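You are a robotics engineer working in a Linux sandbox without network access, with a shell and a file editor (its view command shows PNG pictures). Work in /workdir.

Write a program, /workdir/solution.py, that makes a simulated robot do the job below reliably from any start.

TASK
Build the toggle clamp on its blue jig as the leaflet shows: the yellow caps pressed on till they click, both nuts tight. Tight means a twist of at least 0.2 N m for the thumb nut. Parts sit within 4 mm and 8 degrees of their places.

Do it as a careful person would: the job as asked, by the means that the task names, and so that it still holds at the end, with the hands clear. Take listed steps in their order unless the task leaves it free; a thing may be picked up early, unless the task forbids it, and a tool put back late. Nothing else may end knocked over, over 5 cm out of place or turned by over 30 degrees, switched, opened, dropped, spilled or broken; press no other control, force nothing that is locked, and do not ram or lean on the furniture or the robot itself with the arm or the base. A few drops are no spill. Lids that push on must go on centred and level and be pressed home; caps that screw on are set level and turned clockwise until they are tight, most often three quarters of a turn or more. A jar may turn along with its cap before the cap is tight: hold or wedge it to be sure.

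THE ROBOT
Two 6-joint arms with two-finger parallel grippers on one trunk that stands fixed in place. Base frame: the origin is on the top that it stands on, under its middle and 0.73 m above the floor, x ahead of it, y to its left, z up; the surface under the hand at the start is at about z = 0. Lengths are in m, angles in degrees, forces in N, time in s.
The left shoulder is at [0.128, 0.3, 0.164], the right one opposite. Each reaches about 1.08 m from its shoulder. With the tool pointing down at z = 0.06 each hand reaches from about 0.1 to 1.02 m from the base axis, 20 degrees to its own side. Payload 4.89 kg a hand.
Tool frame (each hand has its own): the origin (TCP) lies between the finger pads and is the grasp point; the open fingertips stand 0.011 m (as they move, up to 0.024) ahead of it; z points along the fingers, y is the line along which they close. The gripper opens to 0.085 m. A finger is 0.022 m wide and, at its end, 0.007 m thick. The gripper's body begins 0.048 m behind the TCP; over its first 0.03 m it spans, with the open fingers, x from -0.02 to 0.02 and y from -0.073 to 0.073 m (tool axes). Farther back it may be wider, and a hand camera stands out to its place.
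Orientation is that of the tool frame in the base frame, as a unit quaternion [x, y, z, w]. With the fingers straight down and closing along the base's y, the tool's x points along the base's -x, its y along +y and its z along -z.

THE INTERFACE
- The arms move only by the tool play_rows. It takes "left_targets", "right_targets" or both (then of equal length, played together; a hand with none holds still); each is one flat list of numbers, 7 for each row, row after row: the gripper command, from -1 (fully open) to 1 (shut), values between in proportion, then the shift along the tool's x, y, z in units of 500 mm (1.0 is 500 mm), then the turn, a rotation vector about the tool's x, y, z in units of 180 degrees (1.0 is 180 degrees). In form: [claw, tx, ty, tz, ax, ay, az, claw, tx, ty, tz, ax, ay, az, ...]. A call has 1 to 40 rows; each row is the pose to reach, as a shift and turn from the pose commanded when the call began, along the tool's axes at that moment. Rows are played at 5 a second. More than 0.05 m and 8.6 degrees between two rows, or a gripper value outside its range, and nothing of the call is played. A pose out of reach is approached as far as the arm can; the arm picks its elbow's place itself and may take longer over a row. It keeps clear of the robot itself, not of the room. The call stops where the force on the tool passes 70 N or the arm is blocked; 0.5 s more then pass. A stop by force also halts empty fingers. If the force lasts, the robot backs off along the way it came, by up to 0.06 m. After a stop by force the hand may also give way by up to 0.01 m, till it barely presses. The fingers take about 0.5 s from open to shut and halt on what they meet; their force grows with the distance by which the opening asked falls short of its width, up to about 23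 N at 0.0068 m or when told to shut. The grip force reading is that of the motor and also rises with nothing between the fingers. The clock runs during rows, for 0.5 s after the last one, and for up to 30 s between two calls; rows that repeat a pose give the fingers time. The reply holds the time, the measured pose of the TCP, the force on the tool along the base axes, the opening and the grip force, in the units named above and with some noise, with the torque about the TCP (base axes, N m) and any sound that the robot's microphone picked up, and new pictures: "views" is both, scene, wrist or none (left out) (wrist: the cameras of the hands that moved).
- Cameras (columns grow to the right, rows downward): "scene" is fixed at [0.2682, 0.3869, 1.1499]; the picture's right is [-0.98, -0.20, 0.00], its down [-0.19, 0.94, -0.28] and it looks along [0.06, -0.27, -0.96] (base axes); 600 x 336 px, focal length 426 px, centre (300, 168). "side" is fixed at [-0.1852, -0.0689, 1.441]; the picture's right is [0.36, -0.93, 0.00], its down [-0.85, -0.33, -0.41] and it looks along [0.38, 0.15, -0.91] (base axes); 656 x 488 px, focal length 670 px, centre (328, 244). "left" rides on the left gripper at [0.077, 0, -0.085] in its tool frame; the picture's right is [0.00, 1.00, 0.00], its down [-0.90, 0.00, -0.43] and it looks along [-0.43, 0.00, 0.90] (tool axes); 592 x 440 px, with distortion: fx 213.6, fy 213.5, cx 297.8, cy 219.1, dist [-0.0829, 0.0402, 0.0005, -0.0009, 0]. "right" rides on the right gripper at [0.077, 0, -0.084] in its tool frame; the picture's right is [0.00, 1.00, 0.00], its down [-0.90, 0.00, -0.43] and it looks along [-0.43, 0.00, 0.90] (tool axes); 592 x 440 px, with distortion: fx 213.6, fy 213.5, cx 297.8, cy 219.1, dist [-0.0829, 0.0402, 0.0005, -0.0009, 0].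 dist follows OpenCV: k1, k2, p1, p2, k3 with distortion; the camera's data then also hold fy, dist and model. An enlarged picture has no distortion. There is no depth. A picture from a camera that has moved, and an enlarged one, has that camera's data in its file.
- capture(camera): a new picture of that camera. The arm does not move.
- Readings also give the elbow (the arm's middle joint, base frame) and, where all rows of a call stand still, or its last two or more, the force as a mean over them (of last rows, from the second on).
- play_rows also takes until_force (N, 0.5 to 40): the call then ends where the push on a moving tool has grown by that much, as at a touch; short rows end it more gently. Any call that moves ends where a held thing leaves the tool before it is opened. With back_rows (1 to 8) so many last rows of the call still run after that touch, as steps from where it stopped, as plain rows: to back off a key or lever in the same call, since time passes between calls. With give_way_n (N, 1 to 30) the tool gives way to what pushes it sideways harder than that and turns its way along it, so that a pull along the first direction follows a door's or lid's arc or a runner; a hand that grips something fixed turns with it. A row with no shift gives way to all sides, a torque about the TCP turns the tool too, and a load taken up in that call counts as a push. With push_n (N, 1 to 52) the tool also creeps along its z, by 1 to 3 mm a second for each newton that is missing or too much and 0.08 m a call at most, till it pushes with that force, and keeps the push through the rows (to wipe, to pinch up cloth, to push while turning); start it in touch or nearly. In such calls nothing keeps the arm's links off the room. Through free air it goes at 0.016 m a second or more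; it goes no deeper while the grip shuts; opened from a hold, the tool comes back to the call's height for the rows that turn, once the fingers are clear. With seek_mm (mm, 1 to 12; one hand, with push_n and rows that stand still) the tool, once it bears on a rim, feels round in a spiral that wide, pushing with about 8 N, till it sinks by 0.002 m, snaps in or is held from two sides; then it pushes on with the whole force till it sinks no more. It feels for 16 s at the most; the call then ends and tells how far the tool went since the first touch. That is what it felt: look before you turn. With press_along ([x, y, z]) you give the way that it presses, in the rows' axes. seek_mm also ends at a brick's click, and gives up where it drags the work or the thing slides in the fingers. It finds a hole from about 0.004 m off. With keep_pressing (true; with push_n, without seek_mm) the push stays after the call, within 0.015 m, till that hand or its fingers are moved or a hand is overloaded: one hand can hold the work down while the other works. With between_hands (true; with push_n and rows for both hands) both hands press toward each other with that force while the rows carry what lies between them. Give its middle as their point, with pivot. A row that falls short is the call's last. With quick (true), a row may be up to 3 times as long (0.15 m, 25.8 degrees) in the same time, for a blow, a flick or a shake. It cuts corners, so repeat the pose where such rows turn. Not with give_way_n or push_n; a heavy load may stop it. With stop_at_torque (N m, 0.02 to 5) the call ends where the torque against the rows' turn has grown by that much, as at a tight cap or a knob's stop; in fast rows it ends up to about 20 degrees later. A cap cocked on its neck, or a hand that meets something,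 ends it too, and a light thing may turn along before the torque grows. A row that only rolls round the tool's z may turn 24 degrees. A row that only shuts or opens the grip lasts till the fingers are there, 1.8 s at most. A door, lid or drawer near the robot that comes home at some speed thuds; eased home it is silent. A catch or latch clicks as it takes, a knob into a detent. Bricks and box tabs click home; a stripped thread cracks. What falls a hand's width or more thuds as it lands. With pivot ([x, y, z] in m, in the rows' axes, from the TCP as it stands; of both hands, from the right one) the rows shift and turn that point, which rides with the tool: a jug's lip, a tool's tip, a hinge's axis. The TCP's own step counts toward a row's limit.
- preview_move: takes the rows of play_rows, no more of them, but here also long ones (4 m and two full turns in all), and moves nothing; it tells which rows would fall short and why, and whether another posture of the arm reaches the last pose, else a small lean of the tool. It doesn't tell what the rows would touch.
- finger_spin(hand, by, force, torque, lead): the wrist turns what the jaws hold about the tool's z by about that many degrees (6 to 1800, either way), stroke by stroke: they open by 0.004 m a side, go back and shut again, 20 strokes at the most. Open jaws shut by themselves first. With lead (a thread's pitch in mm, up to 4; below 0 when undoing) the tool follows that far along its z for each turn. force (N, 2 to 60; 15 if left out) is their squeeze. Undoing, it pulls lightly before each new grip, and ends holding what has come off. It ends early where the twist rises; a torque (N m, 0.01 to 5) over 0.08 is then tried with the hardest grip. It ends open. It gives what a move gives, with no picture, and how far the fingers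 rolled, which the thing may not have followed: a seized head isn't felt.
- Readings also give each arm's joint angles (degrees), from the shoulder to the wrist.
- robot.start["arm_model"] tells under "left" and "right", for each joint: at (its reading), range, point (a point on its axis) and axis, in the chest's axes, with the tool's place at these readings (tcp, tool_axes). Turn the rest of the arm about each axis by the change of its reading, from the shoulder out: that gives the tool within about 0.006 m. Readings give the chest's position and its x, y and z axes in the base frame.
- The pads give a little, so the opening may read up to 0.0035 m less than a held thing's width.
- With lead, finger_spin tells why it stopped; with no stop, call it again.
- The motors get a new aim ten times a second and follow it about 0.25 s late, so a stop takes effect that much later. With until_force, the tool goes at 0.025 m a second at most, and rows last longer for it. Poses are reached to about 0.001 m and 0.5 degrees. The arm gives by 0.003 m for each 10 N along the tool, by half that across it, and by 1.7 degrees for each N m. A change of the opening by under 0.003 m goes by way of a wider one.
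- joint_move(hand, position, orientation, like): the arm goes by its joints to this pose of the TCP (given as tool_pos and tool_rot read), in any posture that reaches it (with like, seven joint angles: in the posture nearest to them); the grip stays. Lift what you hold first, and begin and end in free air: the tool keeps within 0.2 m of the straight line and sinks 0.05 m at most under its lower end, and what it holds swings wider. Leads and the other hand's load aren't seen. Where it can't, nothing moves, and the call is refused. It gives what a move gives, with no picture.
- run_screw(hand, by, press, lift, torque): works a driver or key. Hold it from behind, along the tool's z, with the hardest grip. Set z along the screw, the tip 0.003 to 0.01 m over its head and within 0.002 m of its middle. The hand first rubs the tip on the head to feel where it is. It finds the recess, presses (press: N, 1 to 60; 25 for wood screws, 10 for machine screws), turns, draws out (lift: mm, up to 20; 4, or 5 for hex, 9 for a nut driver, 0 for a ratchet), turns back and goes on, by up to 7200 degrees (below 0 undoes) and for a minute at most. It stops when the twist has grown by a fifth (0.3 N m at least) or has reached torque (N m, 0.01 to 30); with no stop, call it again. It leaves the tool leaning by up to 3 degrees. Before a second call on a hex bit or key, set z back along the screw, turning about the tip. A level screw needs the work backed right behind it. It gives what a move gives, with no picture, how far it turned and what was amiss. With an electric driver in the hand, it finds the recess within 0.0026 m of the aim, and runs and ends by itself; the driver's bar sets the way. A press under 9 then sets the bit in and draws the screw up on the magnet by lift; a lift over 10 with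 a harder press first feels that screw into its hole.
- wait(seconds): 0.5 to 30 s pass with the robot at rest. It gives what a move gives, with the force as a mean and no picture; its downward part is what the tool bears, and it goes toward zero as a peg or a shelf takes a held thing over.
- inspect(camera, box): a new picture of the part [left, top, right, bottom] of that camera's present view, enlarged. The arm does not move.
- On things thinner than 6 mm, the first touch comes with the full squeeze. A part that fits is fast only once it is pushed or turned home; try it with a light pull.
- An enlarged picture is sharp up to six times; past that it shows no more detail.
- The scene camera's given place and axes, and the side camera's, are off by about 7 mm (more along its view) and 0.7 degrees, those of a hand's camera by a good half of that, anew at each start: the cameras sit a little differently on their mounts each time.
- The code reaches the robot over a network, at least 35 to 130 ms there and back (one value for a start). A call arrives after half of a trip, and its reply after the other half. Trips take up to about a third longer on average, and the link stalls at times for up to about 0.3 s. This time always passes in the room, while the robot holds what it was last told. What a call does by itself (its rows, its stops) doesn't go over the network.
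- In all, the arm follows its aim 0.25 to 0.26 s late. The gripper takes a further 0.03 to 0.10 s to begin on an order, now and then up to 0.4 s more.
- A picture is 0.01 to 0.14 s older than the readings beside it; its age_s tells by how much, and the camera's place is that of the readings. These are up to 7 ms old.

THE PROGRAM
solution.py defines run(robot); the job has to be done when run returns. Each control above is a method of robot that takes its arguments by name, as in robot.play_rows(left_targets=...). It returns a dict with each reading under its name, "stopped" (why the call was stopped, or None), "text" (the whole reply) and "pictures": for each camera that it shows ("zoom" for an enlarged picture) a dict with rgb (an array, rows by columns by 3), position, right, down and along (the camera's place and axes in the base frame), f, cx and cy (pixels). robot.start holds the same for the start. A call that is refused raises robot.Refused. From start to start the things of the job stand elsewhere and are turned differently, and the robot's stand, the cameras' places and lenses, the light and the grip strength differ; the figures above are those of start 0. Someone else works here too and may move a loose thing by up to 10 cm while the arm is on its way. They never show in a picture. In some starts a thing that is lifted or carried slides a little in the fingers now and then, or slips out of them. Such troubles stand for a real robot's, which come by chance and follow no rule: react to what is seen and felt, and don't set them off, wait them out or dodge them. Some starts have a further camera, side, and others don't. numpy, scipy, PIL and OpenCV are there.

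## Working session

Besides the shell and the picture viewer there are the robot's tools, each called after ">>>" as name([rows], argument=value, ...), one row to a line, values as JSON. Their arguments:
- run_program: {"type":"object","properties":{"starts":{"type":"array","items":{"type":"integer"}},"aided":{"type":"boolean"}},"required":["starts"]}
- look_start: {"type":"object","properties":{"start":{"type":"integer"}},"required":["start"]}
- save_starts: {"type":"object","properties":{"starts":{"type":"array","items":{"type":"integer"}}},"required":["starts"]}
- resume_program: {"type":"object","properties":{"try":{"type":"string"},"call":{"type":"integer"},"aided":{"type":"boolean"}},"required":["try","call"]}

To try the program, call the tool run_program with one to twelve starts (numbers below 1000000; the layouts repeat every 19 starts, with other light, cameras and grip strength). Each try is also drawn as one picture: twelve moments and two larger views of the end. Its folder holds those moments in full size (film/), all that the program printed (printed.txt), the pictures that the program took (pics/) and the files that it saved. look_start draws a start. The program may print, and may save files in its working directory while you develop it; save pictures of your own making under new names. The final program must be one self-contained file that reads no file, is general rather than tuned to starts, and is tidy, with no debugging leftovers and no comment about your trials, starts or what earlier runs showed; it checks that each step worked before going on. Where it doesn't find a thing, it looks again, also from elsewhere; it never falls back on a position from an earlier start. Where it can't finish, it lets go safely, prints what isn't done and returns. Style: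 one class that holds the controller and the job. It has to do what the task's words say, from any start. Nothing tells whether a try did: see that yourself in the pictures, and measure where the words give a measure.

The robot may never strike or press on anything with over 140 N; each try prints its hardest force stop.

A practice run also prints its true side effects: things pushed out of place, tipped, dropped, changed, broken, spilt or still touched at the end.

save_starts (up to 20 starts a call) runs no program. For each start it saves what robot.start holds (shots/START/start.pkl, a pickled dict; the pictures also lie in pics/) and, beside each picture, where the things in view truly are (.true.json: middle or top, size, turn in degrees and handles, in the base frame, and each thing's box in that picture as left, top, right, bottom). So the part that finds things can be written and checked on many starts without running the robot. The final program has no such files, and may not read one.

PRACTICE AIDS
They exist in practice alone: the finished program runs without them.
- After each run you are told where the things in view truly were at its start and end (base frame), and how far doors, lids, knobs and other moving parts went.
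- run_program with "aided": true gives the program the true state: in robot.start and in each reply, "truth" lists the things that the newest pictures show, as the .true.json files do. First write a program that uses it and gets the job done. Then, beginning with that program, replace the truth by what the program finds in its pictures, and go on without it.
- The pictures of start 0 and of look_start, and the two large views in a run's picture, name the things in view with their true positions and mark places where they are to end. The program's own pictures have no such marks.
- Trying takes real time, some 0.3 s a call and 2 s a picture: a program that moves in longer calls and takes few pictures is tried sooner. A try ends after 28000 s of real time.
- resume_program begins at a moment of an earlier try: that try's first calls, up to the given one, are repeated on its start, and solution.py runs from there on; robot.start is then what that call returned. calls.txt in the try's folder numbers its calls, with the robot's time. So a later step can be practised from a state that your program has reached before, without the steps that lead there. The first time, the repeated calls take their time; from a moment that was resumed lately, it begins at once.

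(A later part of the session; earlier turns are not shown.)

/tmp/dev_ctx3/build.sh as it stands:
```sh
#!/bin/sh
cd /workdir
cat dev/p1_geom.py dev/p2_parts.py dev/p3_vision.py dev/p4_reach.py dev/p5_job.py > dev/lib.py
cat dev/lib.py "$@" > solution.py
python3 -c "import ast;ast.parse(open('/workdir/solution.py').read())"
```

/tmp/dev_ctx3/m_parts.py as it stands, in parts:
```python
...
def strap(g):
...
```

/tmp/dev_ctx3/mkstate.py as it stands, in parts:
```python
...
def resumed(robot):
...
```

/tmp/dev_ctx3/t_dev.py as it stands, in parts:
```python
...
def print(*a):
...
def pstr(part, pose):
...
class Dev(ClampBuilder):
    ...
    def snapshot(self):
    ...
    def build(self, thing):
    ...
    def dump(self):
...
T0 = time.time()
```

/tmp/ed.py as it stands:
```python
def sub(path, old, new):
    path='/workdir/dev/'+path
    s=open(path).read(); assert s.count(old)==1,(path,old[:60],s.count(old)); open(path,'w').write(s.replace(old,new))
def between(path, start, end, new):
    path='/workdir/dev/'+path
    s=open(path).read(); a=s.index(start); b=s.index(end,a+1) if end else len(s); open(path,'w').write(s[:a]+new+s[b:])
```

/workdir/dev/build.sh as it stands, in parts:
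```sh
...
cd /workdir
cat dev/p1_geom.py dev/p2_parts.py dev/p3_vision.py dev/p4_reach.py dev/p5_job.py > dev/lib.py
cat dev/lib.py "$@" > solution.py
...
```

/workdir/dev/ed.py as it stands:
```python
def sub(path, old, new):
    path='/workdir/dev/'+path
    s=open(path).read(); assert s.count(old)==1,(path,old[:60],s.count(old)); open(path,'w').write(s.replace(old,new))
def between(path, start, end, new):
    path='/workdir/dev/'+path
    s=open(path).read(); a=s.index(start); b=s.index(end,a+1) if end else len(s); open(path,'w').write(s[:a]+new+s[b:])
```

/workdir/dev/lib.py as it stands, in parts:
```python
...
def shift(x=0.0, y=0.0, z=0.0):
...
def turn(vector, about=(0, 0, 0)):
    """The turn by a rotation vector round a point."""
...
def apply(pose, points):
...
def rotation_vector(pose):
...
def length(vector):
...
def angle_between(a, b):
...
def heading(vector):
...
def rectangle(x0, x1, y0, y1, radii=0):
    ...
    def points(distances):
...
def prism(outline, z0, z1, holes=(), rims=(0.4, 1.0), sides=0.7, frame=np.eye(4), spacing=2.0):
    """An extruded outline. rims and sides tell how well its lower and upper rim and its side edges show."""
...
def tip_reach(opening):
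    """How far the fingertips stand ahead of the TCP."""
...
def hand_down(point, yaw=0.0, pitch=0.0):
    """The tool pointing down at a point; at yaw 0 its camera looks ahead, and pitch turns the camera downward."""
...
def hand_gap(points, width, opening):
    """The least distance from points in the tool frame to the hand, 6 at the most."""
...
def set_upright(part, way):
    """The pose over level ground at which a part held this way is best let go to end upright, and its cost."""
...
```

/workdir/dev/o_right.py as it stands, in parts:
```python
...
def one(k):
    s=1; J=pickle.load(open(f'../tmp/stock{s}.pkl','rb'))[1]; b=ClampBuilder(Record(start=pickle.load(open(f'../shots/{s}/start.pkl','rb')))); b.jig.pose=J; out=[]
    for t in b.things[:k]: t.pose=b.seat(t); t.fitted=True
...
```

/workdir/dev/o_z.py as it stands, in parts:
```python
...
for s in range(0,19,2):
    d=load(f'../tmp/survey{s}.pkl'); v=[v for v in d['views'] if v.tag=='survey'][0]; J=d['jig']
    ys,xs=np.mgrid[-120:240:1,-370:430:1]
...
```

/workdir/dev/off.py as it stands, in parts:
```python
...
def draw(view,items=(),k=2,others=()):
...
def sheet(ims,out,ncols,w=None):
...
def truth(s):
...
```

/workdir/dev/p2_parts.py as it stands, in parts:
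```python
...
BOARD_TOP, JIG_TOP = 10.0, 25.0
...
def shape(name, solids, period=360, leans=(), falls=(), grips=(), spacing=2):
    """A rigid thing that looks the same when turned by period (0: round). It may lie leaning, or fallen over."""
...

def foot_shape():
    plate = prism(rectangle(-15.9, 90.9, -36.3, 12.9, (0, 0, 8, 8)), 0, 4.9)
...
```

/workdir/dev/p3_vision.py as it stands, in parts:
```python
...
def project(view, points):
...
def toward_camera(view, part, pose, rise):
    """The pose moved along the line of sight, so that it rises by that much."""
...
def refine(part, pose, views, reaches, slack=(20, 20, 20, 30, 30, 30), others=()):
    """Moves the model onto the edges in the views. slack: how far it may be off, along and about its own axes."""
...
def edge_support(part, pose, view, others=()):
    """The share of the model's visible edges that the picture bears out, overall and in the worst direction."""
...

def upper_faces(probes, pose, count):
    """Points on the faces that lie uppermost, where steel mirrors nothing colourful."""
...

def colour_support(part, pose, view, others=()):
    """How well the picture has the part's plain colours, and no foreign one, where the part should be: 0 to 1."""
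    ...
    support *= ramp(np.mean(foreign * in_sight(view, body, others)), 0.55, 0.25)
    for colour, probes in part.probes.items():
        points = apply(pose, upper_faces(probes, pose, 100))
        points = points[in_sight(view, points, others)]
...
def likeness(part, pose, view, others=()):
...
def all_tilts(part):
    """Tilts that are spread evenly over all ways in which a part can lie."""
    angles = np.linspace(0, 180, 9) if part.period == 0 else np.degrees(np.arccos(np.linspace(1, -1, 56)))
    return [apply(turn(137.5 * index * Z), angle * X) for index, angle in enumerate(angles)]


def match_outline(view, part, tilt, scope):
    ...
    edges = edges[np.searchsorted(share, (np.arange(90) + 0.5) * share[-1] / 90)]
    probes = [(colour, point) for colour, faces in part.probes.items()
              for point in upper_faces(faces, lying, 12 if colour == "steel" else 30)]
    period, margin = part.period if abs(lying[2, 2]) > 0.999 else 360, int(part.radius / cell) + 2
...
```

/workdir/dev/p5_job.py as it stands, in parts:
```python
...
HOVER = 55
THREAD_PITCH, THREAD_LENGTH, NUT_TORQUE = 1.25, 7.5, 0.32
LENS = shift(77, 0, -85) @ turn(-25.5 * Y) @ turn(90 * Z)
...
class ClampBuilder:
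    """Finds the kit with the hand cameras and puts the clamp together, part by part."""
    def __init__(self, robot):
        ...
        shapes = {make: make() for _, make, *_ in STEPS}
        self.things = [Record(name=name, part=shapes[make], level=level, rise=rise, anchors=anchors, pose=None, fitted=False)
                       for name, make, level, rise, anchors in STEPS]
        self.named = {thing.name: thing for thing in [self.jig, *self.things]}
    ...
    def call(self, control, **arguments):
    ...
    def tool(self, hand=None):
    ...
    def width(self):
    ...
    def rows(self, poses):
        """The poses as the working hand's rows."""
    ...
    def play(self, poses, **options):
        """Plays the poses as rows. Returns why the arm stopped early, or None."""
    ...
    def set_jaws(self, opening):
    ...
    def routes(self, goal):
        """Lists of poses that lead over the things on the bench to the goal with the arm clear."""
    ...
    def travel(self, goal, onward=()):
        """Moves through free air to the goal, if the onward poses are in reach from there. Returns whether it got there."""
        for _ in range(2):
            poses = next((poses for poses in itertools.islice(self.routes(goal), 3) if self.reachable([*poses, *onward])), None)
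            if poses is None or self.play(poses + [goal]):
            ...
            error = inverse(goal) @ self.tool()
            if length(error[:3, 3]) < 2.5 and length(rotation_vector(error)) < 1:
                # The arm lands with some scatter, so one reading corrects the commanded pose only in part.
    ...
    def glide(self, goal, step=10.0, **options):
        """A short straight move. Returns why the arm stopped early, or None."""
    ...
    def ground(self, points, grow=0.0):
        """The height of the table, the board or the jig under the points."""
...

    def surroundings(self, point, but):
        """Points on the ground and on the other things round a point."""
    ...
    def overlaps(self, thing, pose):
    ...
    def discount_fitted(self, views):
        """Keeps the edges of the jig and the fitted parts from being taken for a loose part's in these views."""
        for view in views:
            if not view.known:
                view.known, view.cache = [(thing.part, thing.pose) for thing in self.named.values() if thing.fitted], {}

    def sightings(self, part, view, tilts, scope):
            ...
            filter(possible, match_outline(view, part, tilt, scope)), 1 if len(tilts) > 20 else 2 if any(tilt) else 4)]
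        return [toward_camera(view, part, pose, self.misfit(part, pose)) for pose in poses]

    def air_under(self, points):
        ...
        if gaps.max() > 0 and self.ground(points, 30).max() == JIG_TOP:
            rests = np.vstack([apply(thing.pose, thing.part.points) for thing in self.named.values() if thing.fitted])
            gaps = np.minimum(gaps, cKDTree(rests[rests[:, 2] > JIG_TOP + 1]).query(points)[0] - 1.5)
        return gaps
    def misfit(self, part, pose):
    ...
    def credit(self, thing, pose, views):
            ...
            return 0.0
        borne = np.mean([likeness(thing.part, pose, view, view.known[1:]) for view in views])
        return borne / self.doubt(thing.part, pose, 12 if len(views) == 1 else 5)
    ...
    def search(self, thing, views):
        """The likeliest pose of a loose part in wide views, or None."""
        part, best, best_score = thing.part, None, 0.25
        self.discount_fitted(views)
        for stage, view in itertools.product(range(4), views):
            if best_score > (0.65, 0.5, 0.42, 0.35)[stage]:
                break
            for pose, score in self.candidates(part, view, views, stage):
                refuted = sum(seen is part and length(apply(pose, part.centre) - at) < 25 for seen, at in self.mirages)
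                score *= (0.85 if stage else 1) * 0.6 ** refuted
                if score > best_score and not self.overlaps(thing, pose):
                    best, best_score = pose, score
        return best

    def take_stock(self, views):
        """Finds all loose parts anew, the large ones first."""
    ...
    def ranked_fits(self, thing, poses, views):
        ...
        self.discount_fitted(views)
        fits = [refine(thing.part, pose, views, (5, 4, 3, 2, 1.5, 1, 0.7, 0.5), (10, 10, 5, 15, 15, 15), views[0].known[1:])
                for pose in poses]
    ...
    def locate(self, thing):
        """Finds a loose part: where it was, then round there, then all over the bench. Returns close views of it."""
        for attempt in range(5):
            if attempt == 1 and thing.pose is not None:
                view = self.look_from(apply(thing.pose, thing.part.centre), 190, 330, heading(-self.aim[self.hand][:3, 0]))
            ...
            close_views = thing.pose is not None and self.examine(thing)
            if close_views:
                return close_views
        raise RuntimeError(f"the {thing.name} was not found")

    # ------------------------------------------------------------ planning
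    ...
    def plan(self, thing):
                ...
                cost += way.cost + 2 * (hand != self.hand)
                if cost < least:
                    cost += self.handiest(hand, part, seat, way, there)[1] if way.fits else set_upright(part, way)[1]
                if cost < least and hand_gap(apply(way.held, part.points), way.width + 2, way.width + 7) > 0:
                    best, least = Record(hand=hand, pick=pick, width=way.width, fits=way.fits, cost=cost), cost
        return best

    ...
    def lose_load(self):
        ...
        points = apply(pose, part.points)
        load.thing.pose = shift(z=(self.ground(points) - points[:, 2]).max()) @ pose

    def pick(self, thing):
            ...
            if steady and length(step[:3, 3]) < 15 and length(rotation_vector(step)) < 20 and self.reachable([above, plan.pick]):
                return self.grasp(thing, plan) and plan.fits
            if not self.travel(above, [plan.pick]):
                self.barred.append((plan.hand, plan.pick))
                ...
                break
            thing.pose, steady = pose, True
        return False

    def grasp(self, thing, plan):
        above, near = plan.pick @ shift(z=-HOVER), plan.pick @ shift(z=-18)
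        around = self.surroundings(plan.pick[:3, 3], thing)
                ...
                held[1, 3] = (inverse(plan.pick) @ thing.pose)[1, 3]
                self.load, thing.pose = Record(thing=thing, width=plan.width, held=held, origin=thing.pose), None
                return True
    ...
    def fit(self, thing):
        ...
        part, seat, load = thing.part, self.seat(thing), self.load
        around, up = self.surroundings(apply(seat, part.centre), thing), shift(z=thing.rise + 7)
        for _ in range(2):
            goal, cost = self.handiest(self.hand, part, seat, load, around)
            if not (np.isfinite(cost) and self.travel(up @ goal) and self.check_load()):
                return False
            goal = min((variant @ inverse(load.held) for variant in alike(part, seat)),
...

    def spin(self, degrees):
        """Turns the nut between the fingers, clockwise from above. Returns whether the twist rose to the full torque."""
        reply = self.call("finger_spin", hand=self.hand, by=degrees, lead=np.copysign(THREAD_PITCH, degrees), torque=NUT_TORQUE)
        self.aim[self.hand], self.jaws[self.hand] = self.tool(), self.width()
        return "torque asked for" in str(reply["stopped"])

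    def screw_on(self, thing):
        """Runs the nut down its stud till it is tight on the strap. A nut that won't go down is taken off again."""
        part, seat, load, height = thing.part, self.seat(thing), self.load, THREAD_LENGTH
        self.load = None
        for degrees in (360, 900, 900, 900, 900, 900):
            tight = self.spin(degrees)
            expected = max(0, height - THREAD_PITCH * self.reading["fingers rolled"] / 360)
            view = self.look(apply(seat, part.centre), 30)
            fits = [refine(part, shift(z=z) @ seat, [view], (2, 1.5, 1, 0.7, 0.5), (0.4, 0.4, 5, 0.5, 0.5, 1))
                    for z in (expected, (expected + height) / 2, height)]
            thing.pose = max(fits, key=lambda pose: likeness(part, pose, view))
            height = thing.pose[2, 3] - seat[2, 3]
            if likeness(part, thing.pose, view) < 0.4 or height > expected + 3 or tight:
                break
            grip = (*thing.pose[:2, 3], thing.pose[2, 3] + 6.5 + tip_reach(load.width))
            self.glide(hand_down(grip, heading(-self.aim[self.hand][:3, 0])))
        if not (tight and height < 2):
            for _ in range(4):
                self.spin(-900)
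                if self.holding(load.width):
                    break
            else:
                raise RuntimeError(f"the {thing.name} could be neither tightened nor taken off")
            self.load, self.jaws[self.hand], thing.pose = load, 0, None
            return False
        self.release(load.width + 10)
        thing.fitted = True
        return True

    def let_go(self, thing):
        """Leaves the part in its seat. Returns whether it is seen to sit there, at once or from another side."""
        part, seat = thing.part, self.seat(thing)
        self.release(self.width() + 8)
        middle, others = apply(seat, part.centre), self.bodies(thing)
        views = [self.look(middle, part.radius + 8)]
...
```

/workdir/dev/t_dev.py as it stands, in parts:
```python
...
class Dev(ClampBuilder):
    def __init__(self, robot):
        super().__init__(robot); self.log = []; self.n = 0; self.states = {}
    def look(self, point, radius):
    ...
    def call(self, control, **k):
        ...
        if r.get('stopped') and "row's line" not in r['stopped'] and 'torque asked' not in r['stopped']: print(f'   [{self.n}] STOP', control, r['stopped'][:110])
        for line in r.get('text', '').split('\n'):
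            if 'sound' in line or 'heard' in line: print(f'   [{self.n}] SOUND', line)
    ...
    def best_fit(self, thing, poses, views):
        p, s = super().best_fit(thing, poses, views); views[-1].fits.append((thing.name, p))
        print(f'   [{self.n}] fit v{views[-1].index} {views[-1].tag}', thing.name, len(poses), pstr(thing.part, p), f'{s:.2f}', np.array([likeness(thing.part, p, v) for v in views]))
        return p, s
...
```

```bash
cd /workdir/dev; grep -h "STOP\|spin" ../runs/019_start16/log.txt | cut -c1-200 | head -30; grep -n "" ../runs/019_start11/log.txt | sed -n '/== link/,/== handle/p' | cut -c1-190; cat t_torque.py | head -30
```

```text
   [311] spin 360 False 360.0 [313.7  -0.4  92.8] w 37.6
   [314] spin 900 False 900.0 [313.5  -0.1  90.9] w 37.6
   [317] spin 900 False 900.0 [313.9  -0.9  89.4] w 37.6
   [320] STOP finger_spin it turns too hard, or the strokes slip, at about 0.29 N m
   [320] spin 900 False 169.0 [313.8  -0.2  89.5] w 37.6
   [323] spin 900 False 900.0 [313.7   0.   86.6] w 39.3
   [326] spin 900 False 900.0 [313.9  -0.5  87.2] w 37.2
   [329] spin -900 True -409.0 [313.1  -0.1  90. ] w 37.2
   [330] spin -900 False -900.0 [313.   -0.   93.7] w 38.9
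   [331] spin -900 False -900.0 [312.3  -0.   96.2] w 37.5
   [332] STOP finger_spin it has come off its thread and is still held
   [332] spin -900 False -460.0 [312.    0.9 102.4] w 24.2
   [358] spin 360 False 360.0 [312.9  -0.5  94.2] w 38.2
   [361] spin 900 False 900.0 [313.3  -0.1  90.3] w 38.2
   [364] spin 900 False 900.0 [313.3   0.6  88.6] w 38.2
   [367] spin 900 True 613.0 [312.8  -0.3  86.9] w 39.1
   [408] spin 360 False 360.0 [313.2 -75.1  89.9] w 37.5
   [411] spin 900 False 900.0 [312.4 -74.7  92.3] w 37.5
   [414] spin 900 False 900.0 [313.1 -74.6  87.7] w 37.5
   [417] spin 900 False 766.0 [313.  -75.   87.2] w 37.5
   [420] spin 900 True 857.0 [313.  -74.3  87. ] w 37.2
23:[145] t=237.6 real=398 == link
24:   [148] fit v26 examine link 1 [194.2 124.    7.7] y-18.0 t20.7 0.16 [0.32]
25:   [148] fit v26 examine link 9 [183.3 123.7   9.6] y84.1 t91.2 0.86 [0.86]
26:   [151] fit v27 pick link 1 [183.3 124.2   8.9] y85.3 t90.9 0.82 [0.8  0.84]
27:   [155] grasp link right fits False cost 26.8 yaw 178 lean 16 w 61.8 True
28:   [158] load v28 True 0.66 [-0.28  0.03  0.33] [-0.33 -0.8  -0.17] w 61.8
29:   [162] travel failed right [297.49 186.35  53.48] 166 [296.8 188.4  56.5] play
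30:   [168] PUT DOWN link [282.3 219.7  25.4] y147.2 t0.0
31:   [171] fit v29 examine link 1 [280.3 217.7  16.6] y-33.2 t18.4 0.17 [0.34]
32:   [171] fit v29 examine link 9 [288.2 216.9  25.1] y149.5 t0.1 0.83 [0.83]
33:   [175] fit v30 pick link 1 [288.2 216.8  25.2] y149.4 t0.2 0.85 [0.82 0.87]
34:   [179] grasp link right fits True cost 6.6 yaw -103 lean 0 w 18.1 True
35:   [182] load v31 True 0.77 [-0.15 -0.11  0.59] [-0.29 -0.6  -0.08] w 18.1
36:   [190] PUT DOWN link [282.3 219.7  25.4] y150.0 t0.0
37:   [194] fit v32 examine link 1 [283.2 218.6  24.9] y150.0 t0.1 0.85 [0.85]
38:   [198] fit v33 pick link 1 [283.1 218.5  25. ] y150.0 t0.2 0.83 [0.81 0.86]
39:   [202] grasp link right fits True cost 6.6 yaw -103 lean 0 w 18.3 True
40:   [206] load v34 True 0.80 [-0.46 -0.06  0.21] [ 0.   -0.33 -0.17] w 18.3
41:   [209] SEEK ] | the right tool went since the first touch: [-0.0009, 0.001, 0.0001] | chest position: [-0.0001, 0.0001, 0.164] | chest axes: [[1.0, 0.0, 0.0], [0.0, 1.0, 0.0], [0.0, 0.0
42:   [209] STOP play_rows stopped in row 3 (right hand): it sank and bears again, or is held from two sides; the commanded pose is now t
43:   [210] insert link True calls 3 [ 0.02  0.71 -0.46] [-0.6, -2.3, 3.4]
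44:   [214] verified v35+0 link True apart 0.7 [0.9] [-0.51  0.39 -0.  ]
45:[214] t=366.1 real=600 == handle
def run(robot):
    b = Dev(robot)
    def nuts():
        r = robot.inspect(camera='right', box=[100, 100, 500, 400]); T = r['truth']; T = T['things'] if isinstance(T, dict) else T
        return [(t.get('centre'), t.get('yaw')) for t in T if 'nut' in t['name']]
    try:
        b.run()
        for t in b.things[-2:]:
            if not t.fitted: continue
            b.use('right'); seat = b.seat(t); way = holds(t.part)[0]
            tool, cost = b.handiest('right', t.part, t.pose, way, b.surroundings(seat[:3, 3], t))
            b.jaws['right'] = 38; b.travel(shift(z=50) @ tool); before = nuts(); b.glide(tool, 5)
            r = b.call('finger_spin', hand='right', by=90, lead=1.25, torque=0.24); b.aim['right'] = b.tool()
            b.release(38); print('RETIGHTEN', t.name, r.get('fingers rolled'), r['stopped'], before, nuts())
    except Exception:
        import traceback; print(traceback.format_exc()); raise
    finally: b.snapshot(); print('end', b.n, b.reading['clock'], round(time.time() - T0), 'cpu', round(time.process_time())); b.dump()
```

```bash
cd /workdir/dev; export OMP_NUM_THREADS=1; cat > e1.py <<'E'
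from ed import *
sub('p3_vision.py','''    """Tilts that are spread evenly over all ways in which a part can lie."""
    angles = np.linspace(0, 180, 9) if part.period == 0 else np.degrees(np.arccos(np.linspace(1, -1, 56)))
    return [apply(turn(137.5 * index * Z), angle * X) for index, angle in enumerate(angles)]
''','''    """Tilts that are spread evenly over the ways in which a part can lie, short of standing on end."""
    angles = np.linspace(0, 180, 9) if part.period == 0 else np.degrees(np.arccos(np.linspace(1, -1, 70)))
    tilts = [apply(turn(137.5 * index * Z), angle * X) for index, angle in enumerate(angles)]
    return [tilt for tilt in tilts if np.ptp(part.points @ turn(tilt)[2, :3]) < 35 + part.radius / 2]
''')
sub('p5_job.py','''        for _ in range(2):
            poses = next(''','''        for tolerance in (2.5, 5):
            poses = next(''')
sub('p5_job.py','if length(error[:3, 3]) < 2.5 and length(rotation_vector(error)) < 1:','if length(error[:3, 3]) < tolerance and length(rotation_vector(error)) < tolerance / 2.5:')
sub('p5_job.py','pose=None, fitted=False)\n                       for','pose=None, fitted=False,\n                              strayed=False) for')
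sub('p5_job.py','''                refuted = sum(seen is part and length(apply(pose, part.centre) - at) < 25 for seen, at in self.mirages)
                score *= (0.85 if stage else 1) * 0.6 ** refuted
                if score > best_score and not self.overlaps(thing, pose):
                    best, best_score = pose, score
''','''                refuted = sum(seen is part and length(apply(pose, part.centre) - at) < 25 for seen, at in self.mirages)
                rank = score * (0.85 if stage else 1) * 0.7 ** refuted
                if score > 0.27 and rank > best_rank and not self.overlaps(thing, pose):
                    best, best_rank = pose, rank
''')
sub('p5_job.py','part, best, best_score = thing.part, None, 0.25','part, best, best_rank = thing.part, None, 0')
sub('p5_job.py','if best_score > (0.65,','if best_rank > (0.65,')
sub('p5_job.py','''        return [toward_camera(view, part, pose, self.misfit(part, pose)) for pose in poses]
''','''        sightings = []
        for pose in poses:
            low = toward_camera(view, part, pose, self.misfit(part, pose))
            high = self.lowered(view, part, toward_camera(view, part, low, 40))
            sightings += [low, high] if high[2, 3] > low[2, 3] + 6 else [low]
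        return sightings

    def lowered(self, view, part, pose):
        """The pose moved down the line of sight till the part meets the ground or the clamp."""
        for _ in range(5):
            step = self.misfit(part, pose)
            pose = toward_camera(view, part, pose, step)
            if step > -1.5:
                break
        return pose
''')
sub('p5_job.py','''        for attempt in range(5):
            if attempt == 1''','''        for attempt in range(thing.strayed, 5):
            if attempt == 1''')
sub('p5_job.py','''            if close_views:
                return close_views
''','''            if close_views:
                thing.strayed = False
                return close_views
''')
sub('p5_job.py','''        load.thing.pose = shift(z=(self.ground(points) - points[:, 2]).max()) @ pose
''','''        load.thing.pose, load.thing.strayed = shift(z=(self.ground(points) - points[:, 2]).max()) @ pose, True
''')
sub('p5_job.py','''                return self.grasp(thing, plan) and plan.fits
''','''                if self.grasp(thing, plan):
                    return plan.fits
                break
''')
sub('p5_job.py','''            thing.pose, steady = pose, True
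        return False
''','''            thing.pose, steady = pose, True
        self.mirages.append((part, apply(thing.pose, part.centre)))
        thing.strayed = True
        return False
''')
sub('p5_job.py','''                if cost < least:
                    cost += self.handiest(hand, part, seat, way, there)[1] if way.fits else set_upright(part, way)[1]
                if cost < least and hand_gap(apply(way.held, part.points), way.width + 2, way.width + 7) > 0:
                    best, least = Record(hand=hand, pick=pick, width=way.width, fits=way.fits, cost=cost), cost
''','''                if cost >= least:
                    continue
                place, onward = self.handiest(hand, part, seat, way, there) if way.fits else set_upright(part, way)
                if cost + onward < least and hand_gap(apply(way.held, part.points), way.width + 2, way.width + 7) > 0:
                    least = cost + onward
                    best = Record(hand=hand, pick=pick, place=place, width=way.width, fits=way.fits, cost=least)
''')
sub('p5_job.py','self.load, thing.pose = Record(thing=thing, width=plan.width, held=held, origin=thing.pose), None','''self.load = Record(thing=thing, width=plan.width, held=held, origin=thing.pose, place=plan.place)
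                thing.pose = None''')
sub('p5_job.py','''        around, up = self.surroundings(apply(seat, part.centre), thing), shift(z=thing.rise + 7)
        for _ in range(2):
            goal, cost = self.handiest(self.hand, part, seat, load, around)
            if not (np.isfinite(cost) and self.travel(up @ goal) and self.check_load()):
''','''        around, up, goal = self.surroundings(apply(seat, part.centre), thing), shift(z=thing.rise + 7), load.place
        for _ in range(2):
            if not (self.travel(up @ goal) and self.check_load()):
''')
between('p5_job.py','    def spin(','    def let_go','''    def spin(self, degrees):
        """Turns the nut between the fingers, clockwise from above. Returns whether that ended early."""
        reply = self.call("finger_spin", hand=self.hand, by=degrees, lead=np.copysign(THREAD_PITCH, degrees), torque=NUT_TORQUE)
        self.aim[self.hand], self.jaws[self.hand] = self.tool(), self.width()
        return bool(reply["stopped"])

    def wring(self):
        """Turns the nut on slowly with the hardest grip, and lets go. Returns whether it bore the twist of a tight nut."""
        opening, start = self.jaws[self.hand], self.aim[self.hand]
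        self.set_jaws(0)
        unloaded = self.reading[self.hand + "_ft_torque"][2]
        stopped = self.play([start @ turn(angle * Z) for angle in range(2, 41, 2)], stop_at_torque=NUT_TORQUE)
        twist = self.reading[self.hand + "_ft_torque"][2] - unloaded
        self.set_jaws(opening)
        self.glide(start)
        return "torque" in str(stopped) or abs(twist) > LEAST_TORQUE

    def screw_on(self, thing):
        """Runs the nut down its stud till it is tight on the strap. A nut that won't go down is taken off again."""
        part, seat, load, height = thing.part, self.seat(thing), self.load, THREAD_LENGTH
        self.load = None
        for degrees in (360, 900, 900, 900, 900, 900):
            stiff = self.spin(degrees)
            expected = max(0, height - THREAD_PITCH * self.reading["fingers rolled"] / 360)
            view = self.look(apply(seat, part.centre), 30)
            fits = [refine(part, shift(z=z) @ seat, [view], (2, 1.5, 1, 0.7, 0.5), (0.4, 0.4, 5, 0.5, 0.5, 1))
                    for z in (expected, (expected + height) / 2, height)]
            thing.pose = max(fits, key=lambda pose: likeness(part, pose, view))
            height = thing.pose[2, 3] - seat[2, 3]
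            if likeness(part, thing.pose, view) < 0.4 or height > expected + 3 or stiff and height > 2:
                break
            grip = (*thing.pose[:2, 3], thing.pose[2, 3] + 6.5 + tip_reach(load.width))
            self.glide(hand_down(grip, heading(-self.aim[self.hand][:3, 0])))
            if height < 2 and (stiff or expected == 0) and self.wring():
                self.release(load.width + 10)
                thing.fitted = True
                return True
        for _ in range(5):
            self.spin(-900)
            if self.holding(load.width):
                self.load, self.jaws[self.hand], thing.pose = load, 0, None
                return False
        self.release(load.width + 10)
        raise RuntimeError(f"the {thing.name} could be neither tightened nor taken off")

''')
sub('p5_job.py','THREAD_PITCH, THREAD_LENGTH, NUT_TORQUE = 1.25, 7.5, 0.32','THREAD_PITCH, THREAD_LENGTH = 1.25, 7.5\nNUT_TORQUE, LEAST_TORQUE = 0.28, 0.23')
sub('t_dev.py','''    def screw_on(self''','''    def wring(self):
        self.trace = True; ok = super().wring(); self.trace = False; print(f'   [{self.n}] wring', ok); return ok
    def screw_on(self''')
sub('t_dev.py',"self.states = {}","self.states = {}; self.trace = False")
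sub('t_dev.py',"        for line in r.get('text'","        if self.trace: print('      ', r.get('stopped'), r.get(self.hand + '_ft_torque'), r.get(self.hand + '_contact_force'), round(heading(-self.tool()[:3, 0]), 1), self.width())\n        for line in r.get('text'")
sub('t_dev.py',"[likeness(thing.part, p, v) for v in views]))","[likeness(thing.part, p, v, v.known[1:]) for v in views]), p[2, :3])")
E
python3 e1.py; python3 mkstate.py 019_start16 0 2>&1 | head -1
```

```text
[51, 76, 96, 120, 147, 169, 230, 274, 371, 440]
```

```bash
cd /workdir/dev; export OMP_NUM_THREADS=1; python3 mkstate.py 019_start16 274; cat > t_res.py <<'E'
def run(robot):
    b = resumed(robot)
    try:
        for t in b.things:
            if not t.fitted: b.build(t)
        b.clear_hands()
    except Exception:
        import traceback; print(traceback.format_exc()); raise
    finally: b.snapshot(); print('end', b.n, b.reading['clock'], round(time.time() - T0), 'cpu', round(time.process_time())); b.dump()
E
./build.sh dev/t_dev.py dev/t_state.py dev/t_res.py; sed -n 272,277p ../runs/019_start16/calls.txt | cut -c1-150
```

```text
272 497.6 s play_rows
273 499.1 s play_rows
274 499.3 s inspect
275 501.5 s preview_move
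276 504.4 s play_rows
277 504.5 s inspect
[51, 76, 96, 120, 147, 169, 230, 274, 371, 440]
```

>>> resume_program(try="019_start16", call=274)

```text
start 16: the program ran to its end; ended at 949 s after 109 calls; force stops 0; side effects: none; picture: runs/020_start16/film.png
truly, at the start (base frame, m): clamp foot middle [0.215, 0.349, 0.032], turned 13.0 degrees; clamp arm middle [0.424, 0.347, 0.025], turned -96.0 degrees; short link middle [0.334, 0.361, 0.023], turned -6.0 degrees; clamp handle middle [0.481, -0.382, 0.017], turned 139.0 degrees; cover strap middle [0.293, -0.395, 0.014], turned -139.0 degrees; pivot cap middle [0.082, -0.175, 0.006], turned 66.0 degrees; pivot cap middle [0.579, -0.057, 0.006], turned 44.0 degrees; thumb nut middle [0.203, -0.336, 0.009], turned 38.0 degrees; thumb nut middle [0.184, -0.262, 0.007], turned -54.0 degrees; toggle clamp leaflet middle [0.645, 0.31, 0.133], turned -90.0 degrees; toggle clamp kit board middle [0.373, -0.03, 0.006], turned -90.0 degrees; clamp jig middle [0.35, -0.03, 0.025], turned -90.0 degrees
truly, at the end (base frame, m): clamp foot middle [0.298, -0.038, 0.047], turned -90.0 degrees; clamp arm middle [0.349, 0.037, 0.045], turned -90.0 degrees; short link middle [0.334, -0.069, 0.045], turned -90.0 degrees; clamp handle middle [0.387, -0.085, 0.047], turned -90.0 degrees; cover strap middle [0.313, -0.038, 0.05], turned 90.0 degrees; pivot cap middle [0.355, -0.063, 0.059], turned 50.0 degrees; pivot cap middle [0.343, -0.023, 0.059], turned 43.0 degrees; thumb nut middle [0.313, 0.0, 0.066], turned 52.0 degrees; thumb nut middle [0.313, -0.075, 0.066], turned -66.0 degrees
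```

```bash
cd /workdir; cut -c1-200 runs/020_start16/log.txt
```

```text
[275] t=497.7 real=448 == left nut
   [280] fit v0 examine left nut 1 [ 203.2 -335.9    9.1] y0.6 t22.0 0.86 [0.86] [ 0.37 -0.01  0.93]
   [285] fit v1 pick left nut 1 [ 203.2 -335.8    9.6] y5.1 t21.3 0.83 [0.81 0.85] [ 0.36 -0.03  0.93]
   [289] grasp left nut left fits False cost 22.0 yaw -176 lean 24 w 24.9 True
   [292] load v2 True 0.39 [-1.77  1.65  5.95] [0.19 9.02 0.04] w 24.9
   [298] PUT DOWN left nut [ 282.8 -340.1   17. ] y30.0 t0.0
   [301] fit v3 examine left nut 1 [ 286.3 -336.6   16.4] y26.5 t0.4 0.90 [0.91] [-0.    0.01  1.  ]
   [304] fit v4 pick left nut 1 [ 286.1 -336.5   16.8] y-153.1 t0.5 0.87 [0.88 0.87] [ 0.   -0.01  1.  ]
   [308] grasp left nut left fits True cost 1.6 yaw -63 lean 0 w 25.6 True
   [311] load v5 True 0.88 [-0.06 -0.28  0.11] [ 1.01 -0.3  -0.13] w 25.6
   [313] insert left nut True calls 1 [-0.82 -0.    7.39] [-1.3, 0.0, -0.3]
   [314] spin 360 False 360.0 [312.6   0.6  93.1] w 38.5
   [317] spin 900 False 900.0 [312.6   0.5  91.2] w 38.6
   [320] spin 900 False 900.0 [312.9   0.8  88.2] w 38.6
       None [0.02, -0.05, -0.01] [-0.1, 0.3, 0.1] -60.4 24.9
   [324] STOP play_rows stopped in row 18 (left hand): the torque grew by the amount asked; the commanded pose is now the measured one
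       stopped in row 18 (left hand): the torque grew by the amount asked; the commanded pose is now the measured one [0.01, 0.02, -0.04] [-0.5, 0.2, 0.0] -94.5 24.299999999999997
       None [0.0, -0.04, -0.03] [0.3, -0.7, 0.3] -94.5 38.800000000000004
       None [-0.01, 0.01, 0.06] [0.2, -0.1, -0.3] -60.1 38.800000000000004
   [326] wring True
   [329] screwed left nut True [-0.36 -0.05 -0.27]
[329] t=730.1 real=925 == right nut
   [334] fit v9 examine right nut 1 [ 184.1 -262.1    6.4] y3.7 t1.0 0.81 [0.81] [-0.01  0.01  1.  ]
   [337] fit v10 pick right nut 1 [ 184.  -262.     6.8] y3.8 t1.1 0.78 [0.77 0.8 ] [-0.    0.02  1.  ]
   [341] grasp right nut right fits False cost 18.9 yaw -146 lean 15 w 25.4 True
   [344] load v11 True 0.88 [-0.66  0.15  0.5 ] [-1.11 -0.38  0.29] w 25.4
   [350] PUT DOWN right nut [ 282.9 -250.1   17. ] y-0.2 t0.0
   [353] fit v12 examine right nut 1 [ 285.1 -248.9   16.5] y-1.6 t0.8 0.77 [0.77] [-0.01  0.01  1.  ]
   [356] fit v13 pick right nut 1 [ 285.  -248.9   16.7] y172.7 t0.7 0.76 [0.76 0.78] [ 0.01 -0.01  1.  ]
   [360] grasp right nut right fits True cost 1.6 yaw -67 lean 1 w 25.4 True
   [363] load v14 True 0.89 [-0.19  0.12  0.18] [ 0.36 -0.32 -0.2 ] w 25.4
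   [365] insert right nut True calls 1 [ 0.46 -0.38  7.12] [0.2, -1.0, -0.1]
   [366] spin 360 False 360.0 [312.8 -74.3  92.2] w 38.5
   [369] spin 900 False 900.0 [313.  -75.6  90.5] w 37.8
   [372] spin 900 False 900.0 [313.5 -75.4  88.2] w 37.8
       None [-0.02, 0.03, 0.04] [-0.2, -0.3, 0.4] -61.3 24.299999999999997
   [376] STOP play_rows stopped in row 5 (right hand): the torque grew by the amount asked; the commanded pose is now the measured one
       stopped in row 5 (right hand): the torque grew by the amount asked; the commanded pose is now the measured one [-0.03, -0.01, -0.02] [-0.6, -0.8, 1.4] -68.4 24.299999999999997
       None [-0.01, -0.01, -0.01] [-0.3, -0.2, -0.6] -68.4 37.699999999999996
       None [0.01, -0.02, 0.0] [0.9, -0.4, 0.5] -61.1 37.699999999999996
   [378] wring True
   [381] screwed right nut True [ 0.31 -0.21  0.28]
end 383 948.6 1348 cpu 23
```

```bash
cd /workdir/dev; export OMP_NUM_THREADS=1; sed -i 's/NUT_TORQUE, LEAST_TORQUE = 0.28, 0.23/NUT_TORQUE, LEAST_TORQUE = 0.3, 0.23/' p5_job.py; cat > t_drop.py <<'E'
class Dropper(Dev):
    DROPS = dict(foot=1, arm=1, link=1, handle=1, cap=1, strap=2, nut=2)
    def __init__(self, robot):
        super().__init__(robot); self.drops = {}; self.truth = {}
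        self.rng = np.random.default_rng(int(1e4 * abs(sum(robot.start['right_tool_pos']))) + SEED)
    def call(self, control, **k):
        r = super().call(control, **k)
        if control == 'inspect' and 'truth' in r:
            T = r['truth']; self.truth = T['things'] if isinstance(T, dict) else T
        return r
    def look(self, point, radius):
        v = super().look(point, radius); v.tag = sys._getframe(2 if sys._getframe(1).f_code.co_name == 'look_from' else 1).f_code.co_name
        v.state['truth'] = [(t['name'], t.get('centre'), t.get('yaw'), t.get('tilt')) for t in self.truth]
        v.state['fitted'] = [t.name for t in self.things if t.fitted]
        if v.tag in ('locate', 'examine') and self.drops.get(self.now.name):
            print('      truth', [(np.round(1000 * np.array(c)).tolist(), y, tl) for n, c, y, tl in v.state['truth'] if n.split()[-1] == self.now.part.name])
        return v
    def build(self, thing):
        self.now = thing
        try: super().build(thing)
        except RuntimeError as e:
            print('FAILED', e)
            if thing.part.name not in ('cap', 'nut'): raise
    def search(self, thing, views):
        p = super().search(thing, views)
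        if len(views) == 1: print(f'   [{self.n}] search v{views[0].index}', thing.name, pstr(thing.part, p))
        return p
    def fit(self, thing):
        if self.drops.get(thing.name, 0) < self.DROPS[thing.part.name]:
            poses = next(self.routes(shift(z=thing.rise + 7) @ self.load.place), None)
            if poses is None: return super().fit(thing)
            self.drops[thing.name] = self.drops.get(thing.name, 0) + 1
            far = [i for i, p in enumerate(poses) if length((p - poses[-1])[:2, 3]) > self.rng.choice([60, 200]) * 0 + self.reach]
            k = max(1, (far[-1] if far else 1) - 1)
            if k > 10: self.play(poses[:k - 8]); poses = poses[k - 8:]; k = 8
            if not self.load: return False
            batch = poses[:k + 3]; rows = self.rows(batch); key = self.hand + '_targets'
            for i in range(k, len(batch)): rows[key][7 * i] = -1.0
            r = self.call('play_rows', **rows); self.aim[self.hand] = self.tool() if r['stopped'] else batch[-1]
            print(f'   [{self.n}] DROP', thing.name, batch[min(k, len(batch) - 1)][:3, 3]); self.lose_load(); return False
        if thing.part.name == 'nut':
            self.put_down(); print('   nut recovered'); return True
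        return super().fit(thing)
    @property
    def reach(self):
        return self.R.setdefault((self.now.name, self.drops[self.now.name]), self.rng.uniform(10, 190))
    R = {}
import sys
SEED = 0
def run(robot):
    b = Dropper(robot)
    try: b.run()
    except Exception:
        import traceback; print(traceback.format_exc()); raise
    finally: b.snapshot(); print('end', b.n, b.reading['clock'], round(time.time() - T0), 'cpu', round(time.process_time())); b.dump()
E
sed -i 's/self.rng.choice(\[60, 200\]) \* 0 + //' t_drop.py
./build.sh dev/t_dev.py dev/t_drop.py
time python3 o_bench.py
```

```text
0: 48s 200MB min 0.58
1: 29s 170MB min 0.59
2: 52s 209MB min 0.56
3: 44s 182MB min 0.66
4: 47s 198MB min 0.64
5: 41s 179MB min 0.66
6: 42s 205MB min 0.59
7: 43s 220MB min 0.65
8: 39s 205MB min 0.63
9: 35s 197MB (strap 0.59 false 0.44) min 0.59
10: 38s 198MB (right cap 0.61 false 0.48) min 0.61
11: 77s 228MB (link 0.55 false 0.42) [link e20 yaw1 tilt92/90 k0.55] min 0.55
12: 59s 193MB (left cap 0.74 false 0.59) (right cap 0.59 false 0.59) [right cap e134 yaw0 tilt75/0 k0.59 at [228. -24.  21.]] min 0.55
13: 36s 240MB min 0.50
14: 32s 214MB min 0.62
15: 58s 229MB [right cap e4 yaw0 tilt14/88 k0.54] min 0.54
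16: 68s 216MB [strap e3 yaw0 tilt20/8 k0.62] min 0.59
17: 52s 207MB min 0.62
18: 37s 211MB min 0.65
real	7m29.815s
user	14m0.287s
sys	0m15.505s
```

```bash
cd /workdir/dev; export OMP_NUM_THREADS=1; cat > e1.py <<'E'
from ed import *
between('p3_vision.py','def upper_faces','def colour_support','''def colour_probes(part, colour, pose, count):
    """Points just inside the part that should show this colour. Steel counts only on top, where it mirrors no colours."""
    faces = part.probes[colour]
    upward = faces[:, 3:] @ pose[2, :3]
    faces = faces[upward > (0.8 if colour == "steel" else 0.1) * upward.max()]
    return (faces[:, :3] - 2 * faces[:, 3:])[np.linspace(0, len(faces) - 1, count).astype(int)]


''')
sub('p3_vision.py','''    for colour, probes in part.probes.items():
        points = apply(pose, upper_faces(probes, pose, 100))''','''    for colour in part.probes:
        points = apply(pose, colour_probes(part, colour, pose, 100))''')
sub('p3_vision.py','''[(colour, point) for colour, faces in part.probes.items()
              for point in upper_faces(faces, lying, 12''','''[(colour, point) for colour in part.probes
              for point in colour_probes(part, colour, lying, 12''')
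sub('p3_vision.py','faces[upward > (0.8 if colour == "steel" else 0.1) * upward.max()]','faces[upward > (0.8 * upward.max() if colour == "steel" else 0.4)]')
E
python3 e1.py; ./build.sh dev/t_dev.py dev/t_drop.py; time python3 o_bench.py 10 11 12 15 16 13
```

```text
10: 56s 196MB (right cap 0.61 false 0.48) min 0.61
11: 88s 218MB min 0.55
12: 69s 199MB (left cap 0.74 false 0.59) (right cap 0.59 false 0.59) [right cap e134 yaw0 tilt75/0 k0.59 at [228. -24.  21.]] min 0.55
15: 70s 239MB [right cap e4 yaw0 tilt14/88 k0.54] min 0.54
16: 62s 211MB [strap e3 yaw0 tilt20/8 k0.62] min 0.59
13: 57s 237MB min 0.50
real	3m38.523s
user	6m29.370s
sys	0m6.937s
```

```bash
cd /workdir/dev; export OMP_NUM_THREADS=1; cat > o_y.py <<'E'
from off import *
s=int(sys.argv[1]); d=load(f'../tmp/survey{s}.pkl'); views=[v for v in d['views'] if v.tag=='survey'][:6]
b=ClampBuilder(Record(start=pickle.load(open(f'../shots/{s}/start.pkl','rb')))); b.jig.pose=d['jig']; b.discount_fitted(views)
part=b.named[sys.argv[2]].part
out=[(v,c[0],c[1]) for st in (0,1) for v in views for c in b.candidates(part,v,views,st)]
out.sort(key=lambda c:-c[2]); ims=[]
print([x for x in truth(s) if x[0]==part.name])
for v,p,sc in out[:16]:
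    c=project(v,apply(p,part.centre))[0].astype(int); k=5
    im=np.pad(draw(v,[(part,p)],k=k),((200,200),(200,200),(0,0))); im=im[c[1]*k+100:c[1]*k+300,c[0]*k+100:c[0]*k+300].copy(); cv2.putText(im,f'{sc:.2f} e{edge_support(part,p,v):.2f} c{colour_support(part,p,v):.2f}',(5,18),0,0.5,(255,0,0),2); ims.append(im)
    print(round(sc,2),apply(p,part.centre),angle_between(p[:3,2],Z))
sheet(ims,'../tmp/b.png',8)
E
python3 o_y.py 12 "left cap"
```

```text
[('cap', array([ 155., -135.,    6.]), 28.0, 0), ('cap', array([ 195., -370.,    8.]), 91.0, 90)]
0.74 [ 154.21 -135.77    5.11] 0.20037004893482713
0.74 [ 154.51 -135.91    5.11] 0.23869825031655686
0.73 [ 153.99 -134.4     4.66] 0.7533355594832208
0.73 [ 196.16 -370.31    6.84] 92.66464579984604
0.59 [227.71 -23.87  20.81] 74.61779389973556
0.59 [ 155.23 -135.61    5.42] 178.41981143329022
0.58 [ 193.08 -370.01    7.85] 71.46178096413291
0.53 [ 196.58 -369.29    9.85] 33.23436466153048
0.53 [ 227.91 -138.92   21.55] 74.21379150602306
0.5 [ 195.82 -370.03    9.99] 25.24238506341815
0.5 [ 154.13 -134.33    8.5 ] 34.83722001065619
0.49 [ 154.01 -135.73    8.67] 36.76163825730061
0.49 [ 196.02 -369.75    6.76] 10.946422369819102
0.49 [ 151.9  -134.54    6.68] 155.33648228563683
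0.46 [170.47 189.35   8.58] 95.83673299750836
0.44 [ 227.69 -104.83   19.17] 74.4850339008667
```

View /workdir/tmp/b.png

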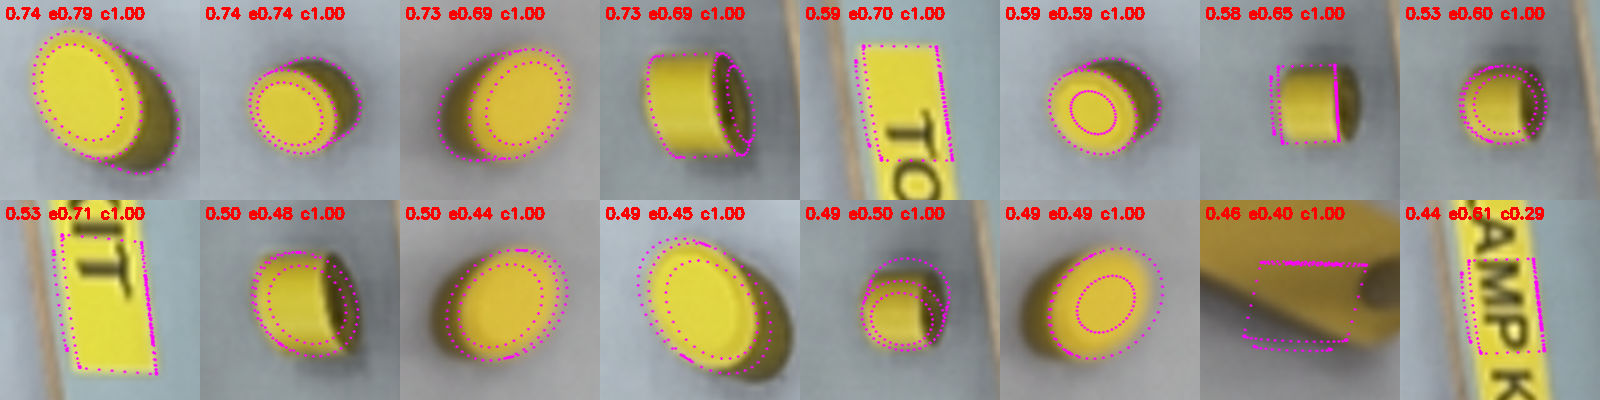

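```bash
cd /workdir/dev; export OMP_NUM_THREADS=1; cat > e1.py <<'E'
from ed import *
s=open('p5_job.py').read().replace('view.known[1:]','self.clamp()').replace('views[0].known[1:]','self.clamp()'); open('p5_job.py','w').write(s)
sub('t_dev.py','v.known[1:]','self.clamp()')
sub('p5_job.py','''        """Keeps the edges of the jig and the fitted parts from being taken for a loose part's in these views."""
        for view in views:
            if not view.known:
                view.known, view.cache = [(thing.part, thing.pose) for thing in self.named.values() if thing.fitted], {}
''','''        """Keeps the edges of the jig, the label and the fitted parts from being taken for a loose part's in these views."""
        for view in views:
            if not view.known:
                view.known, view.cache = [(self.jig.part, self.jig.pose), (label_shape(), self.jig.pose), *self.clamp()], {}
''')
sub('p5_job.py','''    def surroundings(''','''    def clamp(self):
        """The shape and pose of each part that is fitted."""
        return [(thing.part, thing.pose) for thing in self.things if thing.fitted]

    def surroundings(''')
sub('p5_job.py','''            rests = np.vstack([apply(thing.pose, thing.part.points) for thing in self.named.values() if thing.fitted])
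''','''            rests = np.vstack([apply(pose, part.points) for part, pose in [(self.jig.part, self.jig.pose), *self.clamp()]])
''')
sub('p2_parts.py','''def foot_shape''','''def label_shape():
    """The yellow label on the board in front of the jig."""
    return shape("label", [prism(rectangle(-35, 95, -95, -81), BOARD_TOP - JIG_TOP, BOARD_TOP - JIG_TOP, rims=(0, 1), sides=0)])


def foot_shape''')
between('p5_job.py','        for stage, view in itertools.product(range(4)','    def take_stock','''        for stage, enough in enumerate((0.62, 0.45, 0.38, 0)):
            for view in views:
                for pose, score in self.candidates(part, view, views, stage) if best_rank < 0.65 else ():
                    refuted = sum(seen is part and length(apply(pose, part.centre) - at) < 25 for seen, at in self.mirages)
                    rank = score * (0.85 if stage else 1) * 0.7 ** refuted
                    if score > 0.27 and rank > best_rank and not self.overlaps(thing, pose):
                        best, best_rank = pose, rank
            if best_rank > enough:
                break
        return best

''')
E
python3 e1.py; ./build.sh dev/t_dev.py dev/t_drop.py; time python3 o_bench.py 10 12 15 4
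```

```text
10: 66s 207MB min 0.61
12: 140s 201MB min 0.55
15: 118s 265MB min 0.56
4: 63s 199MB min 0.64
real	3m25.437s
user	6m12.111s
sys	0m5.226s
```

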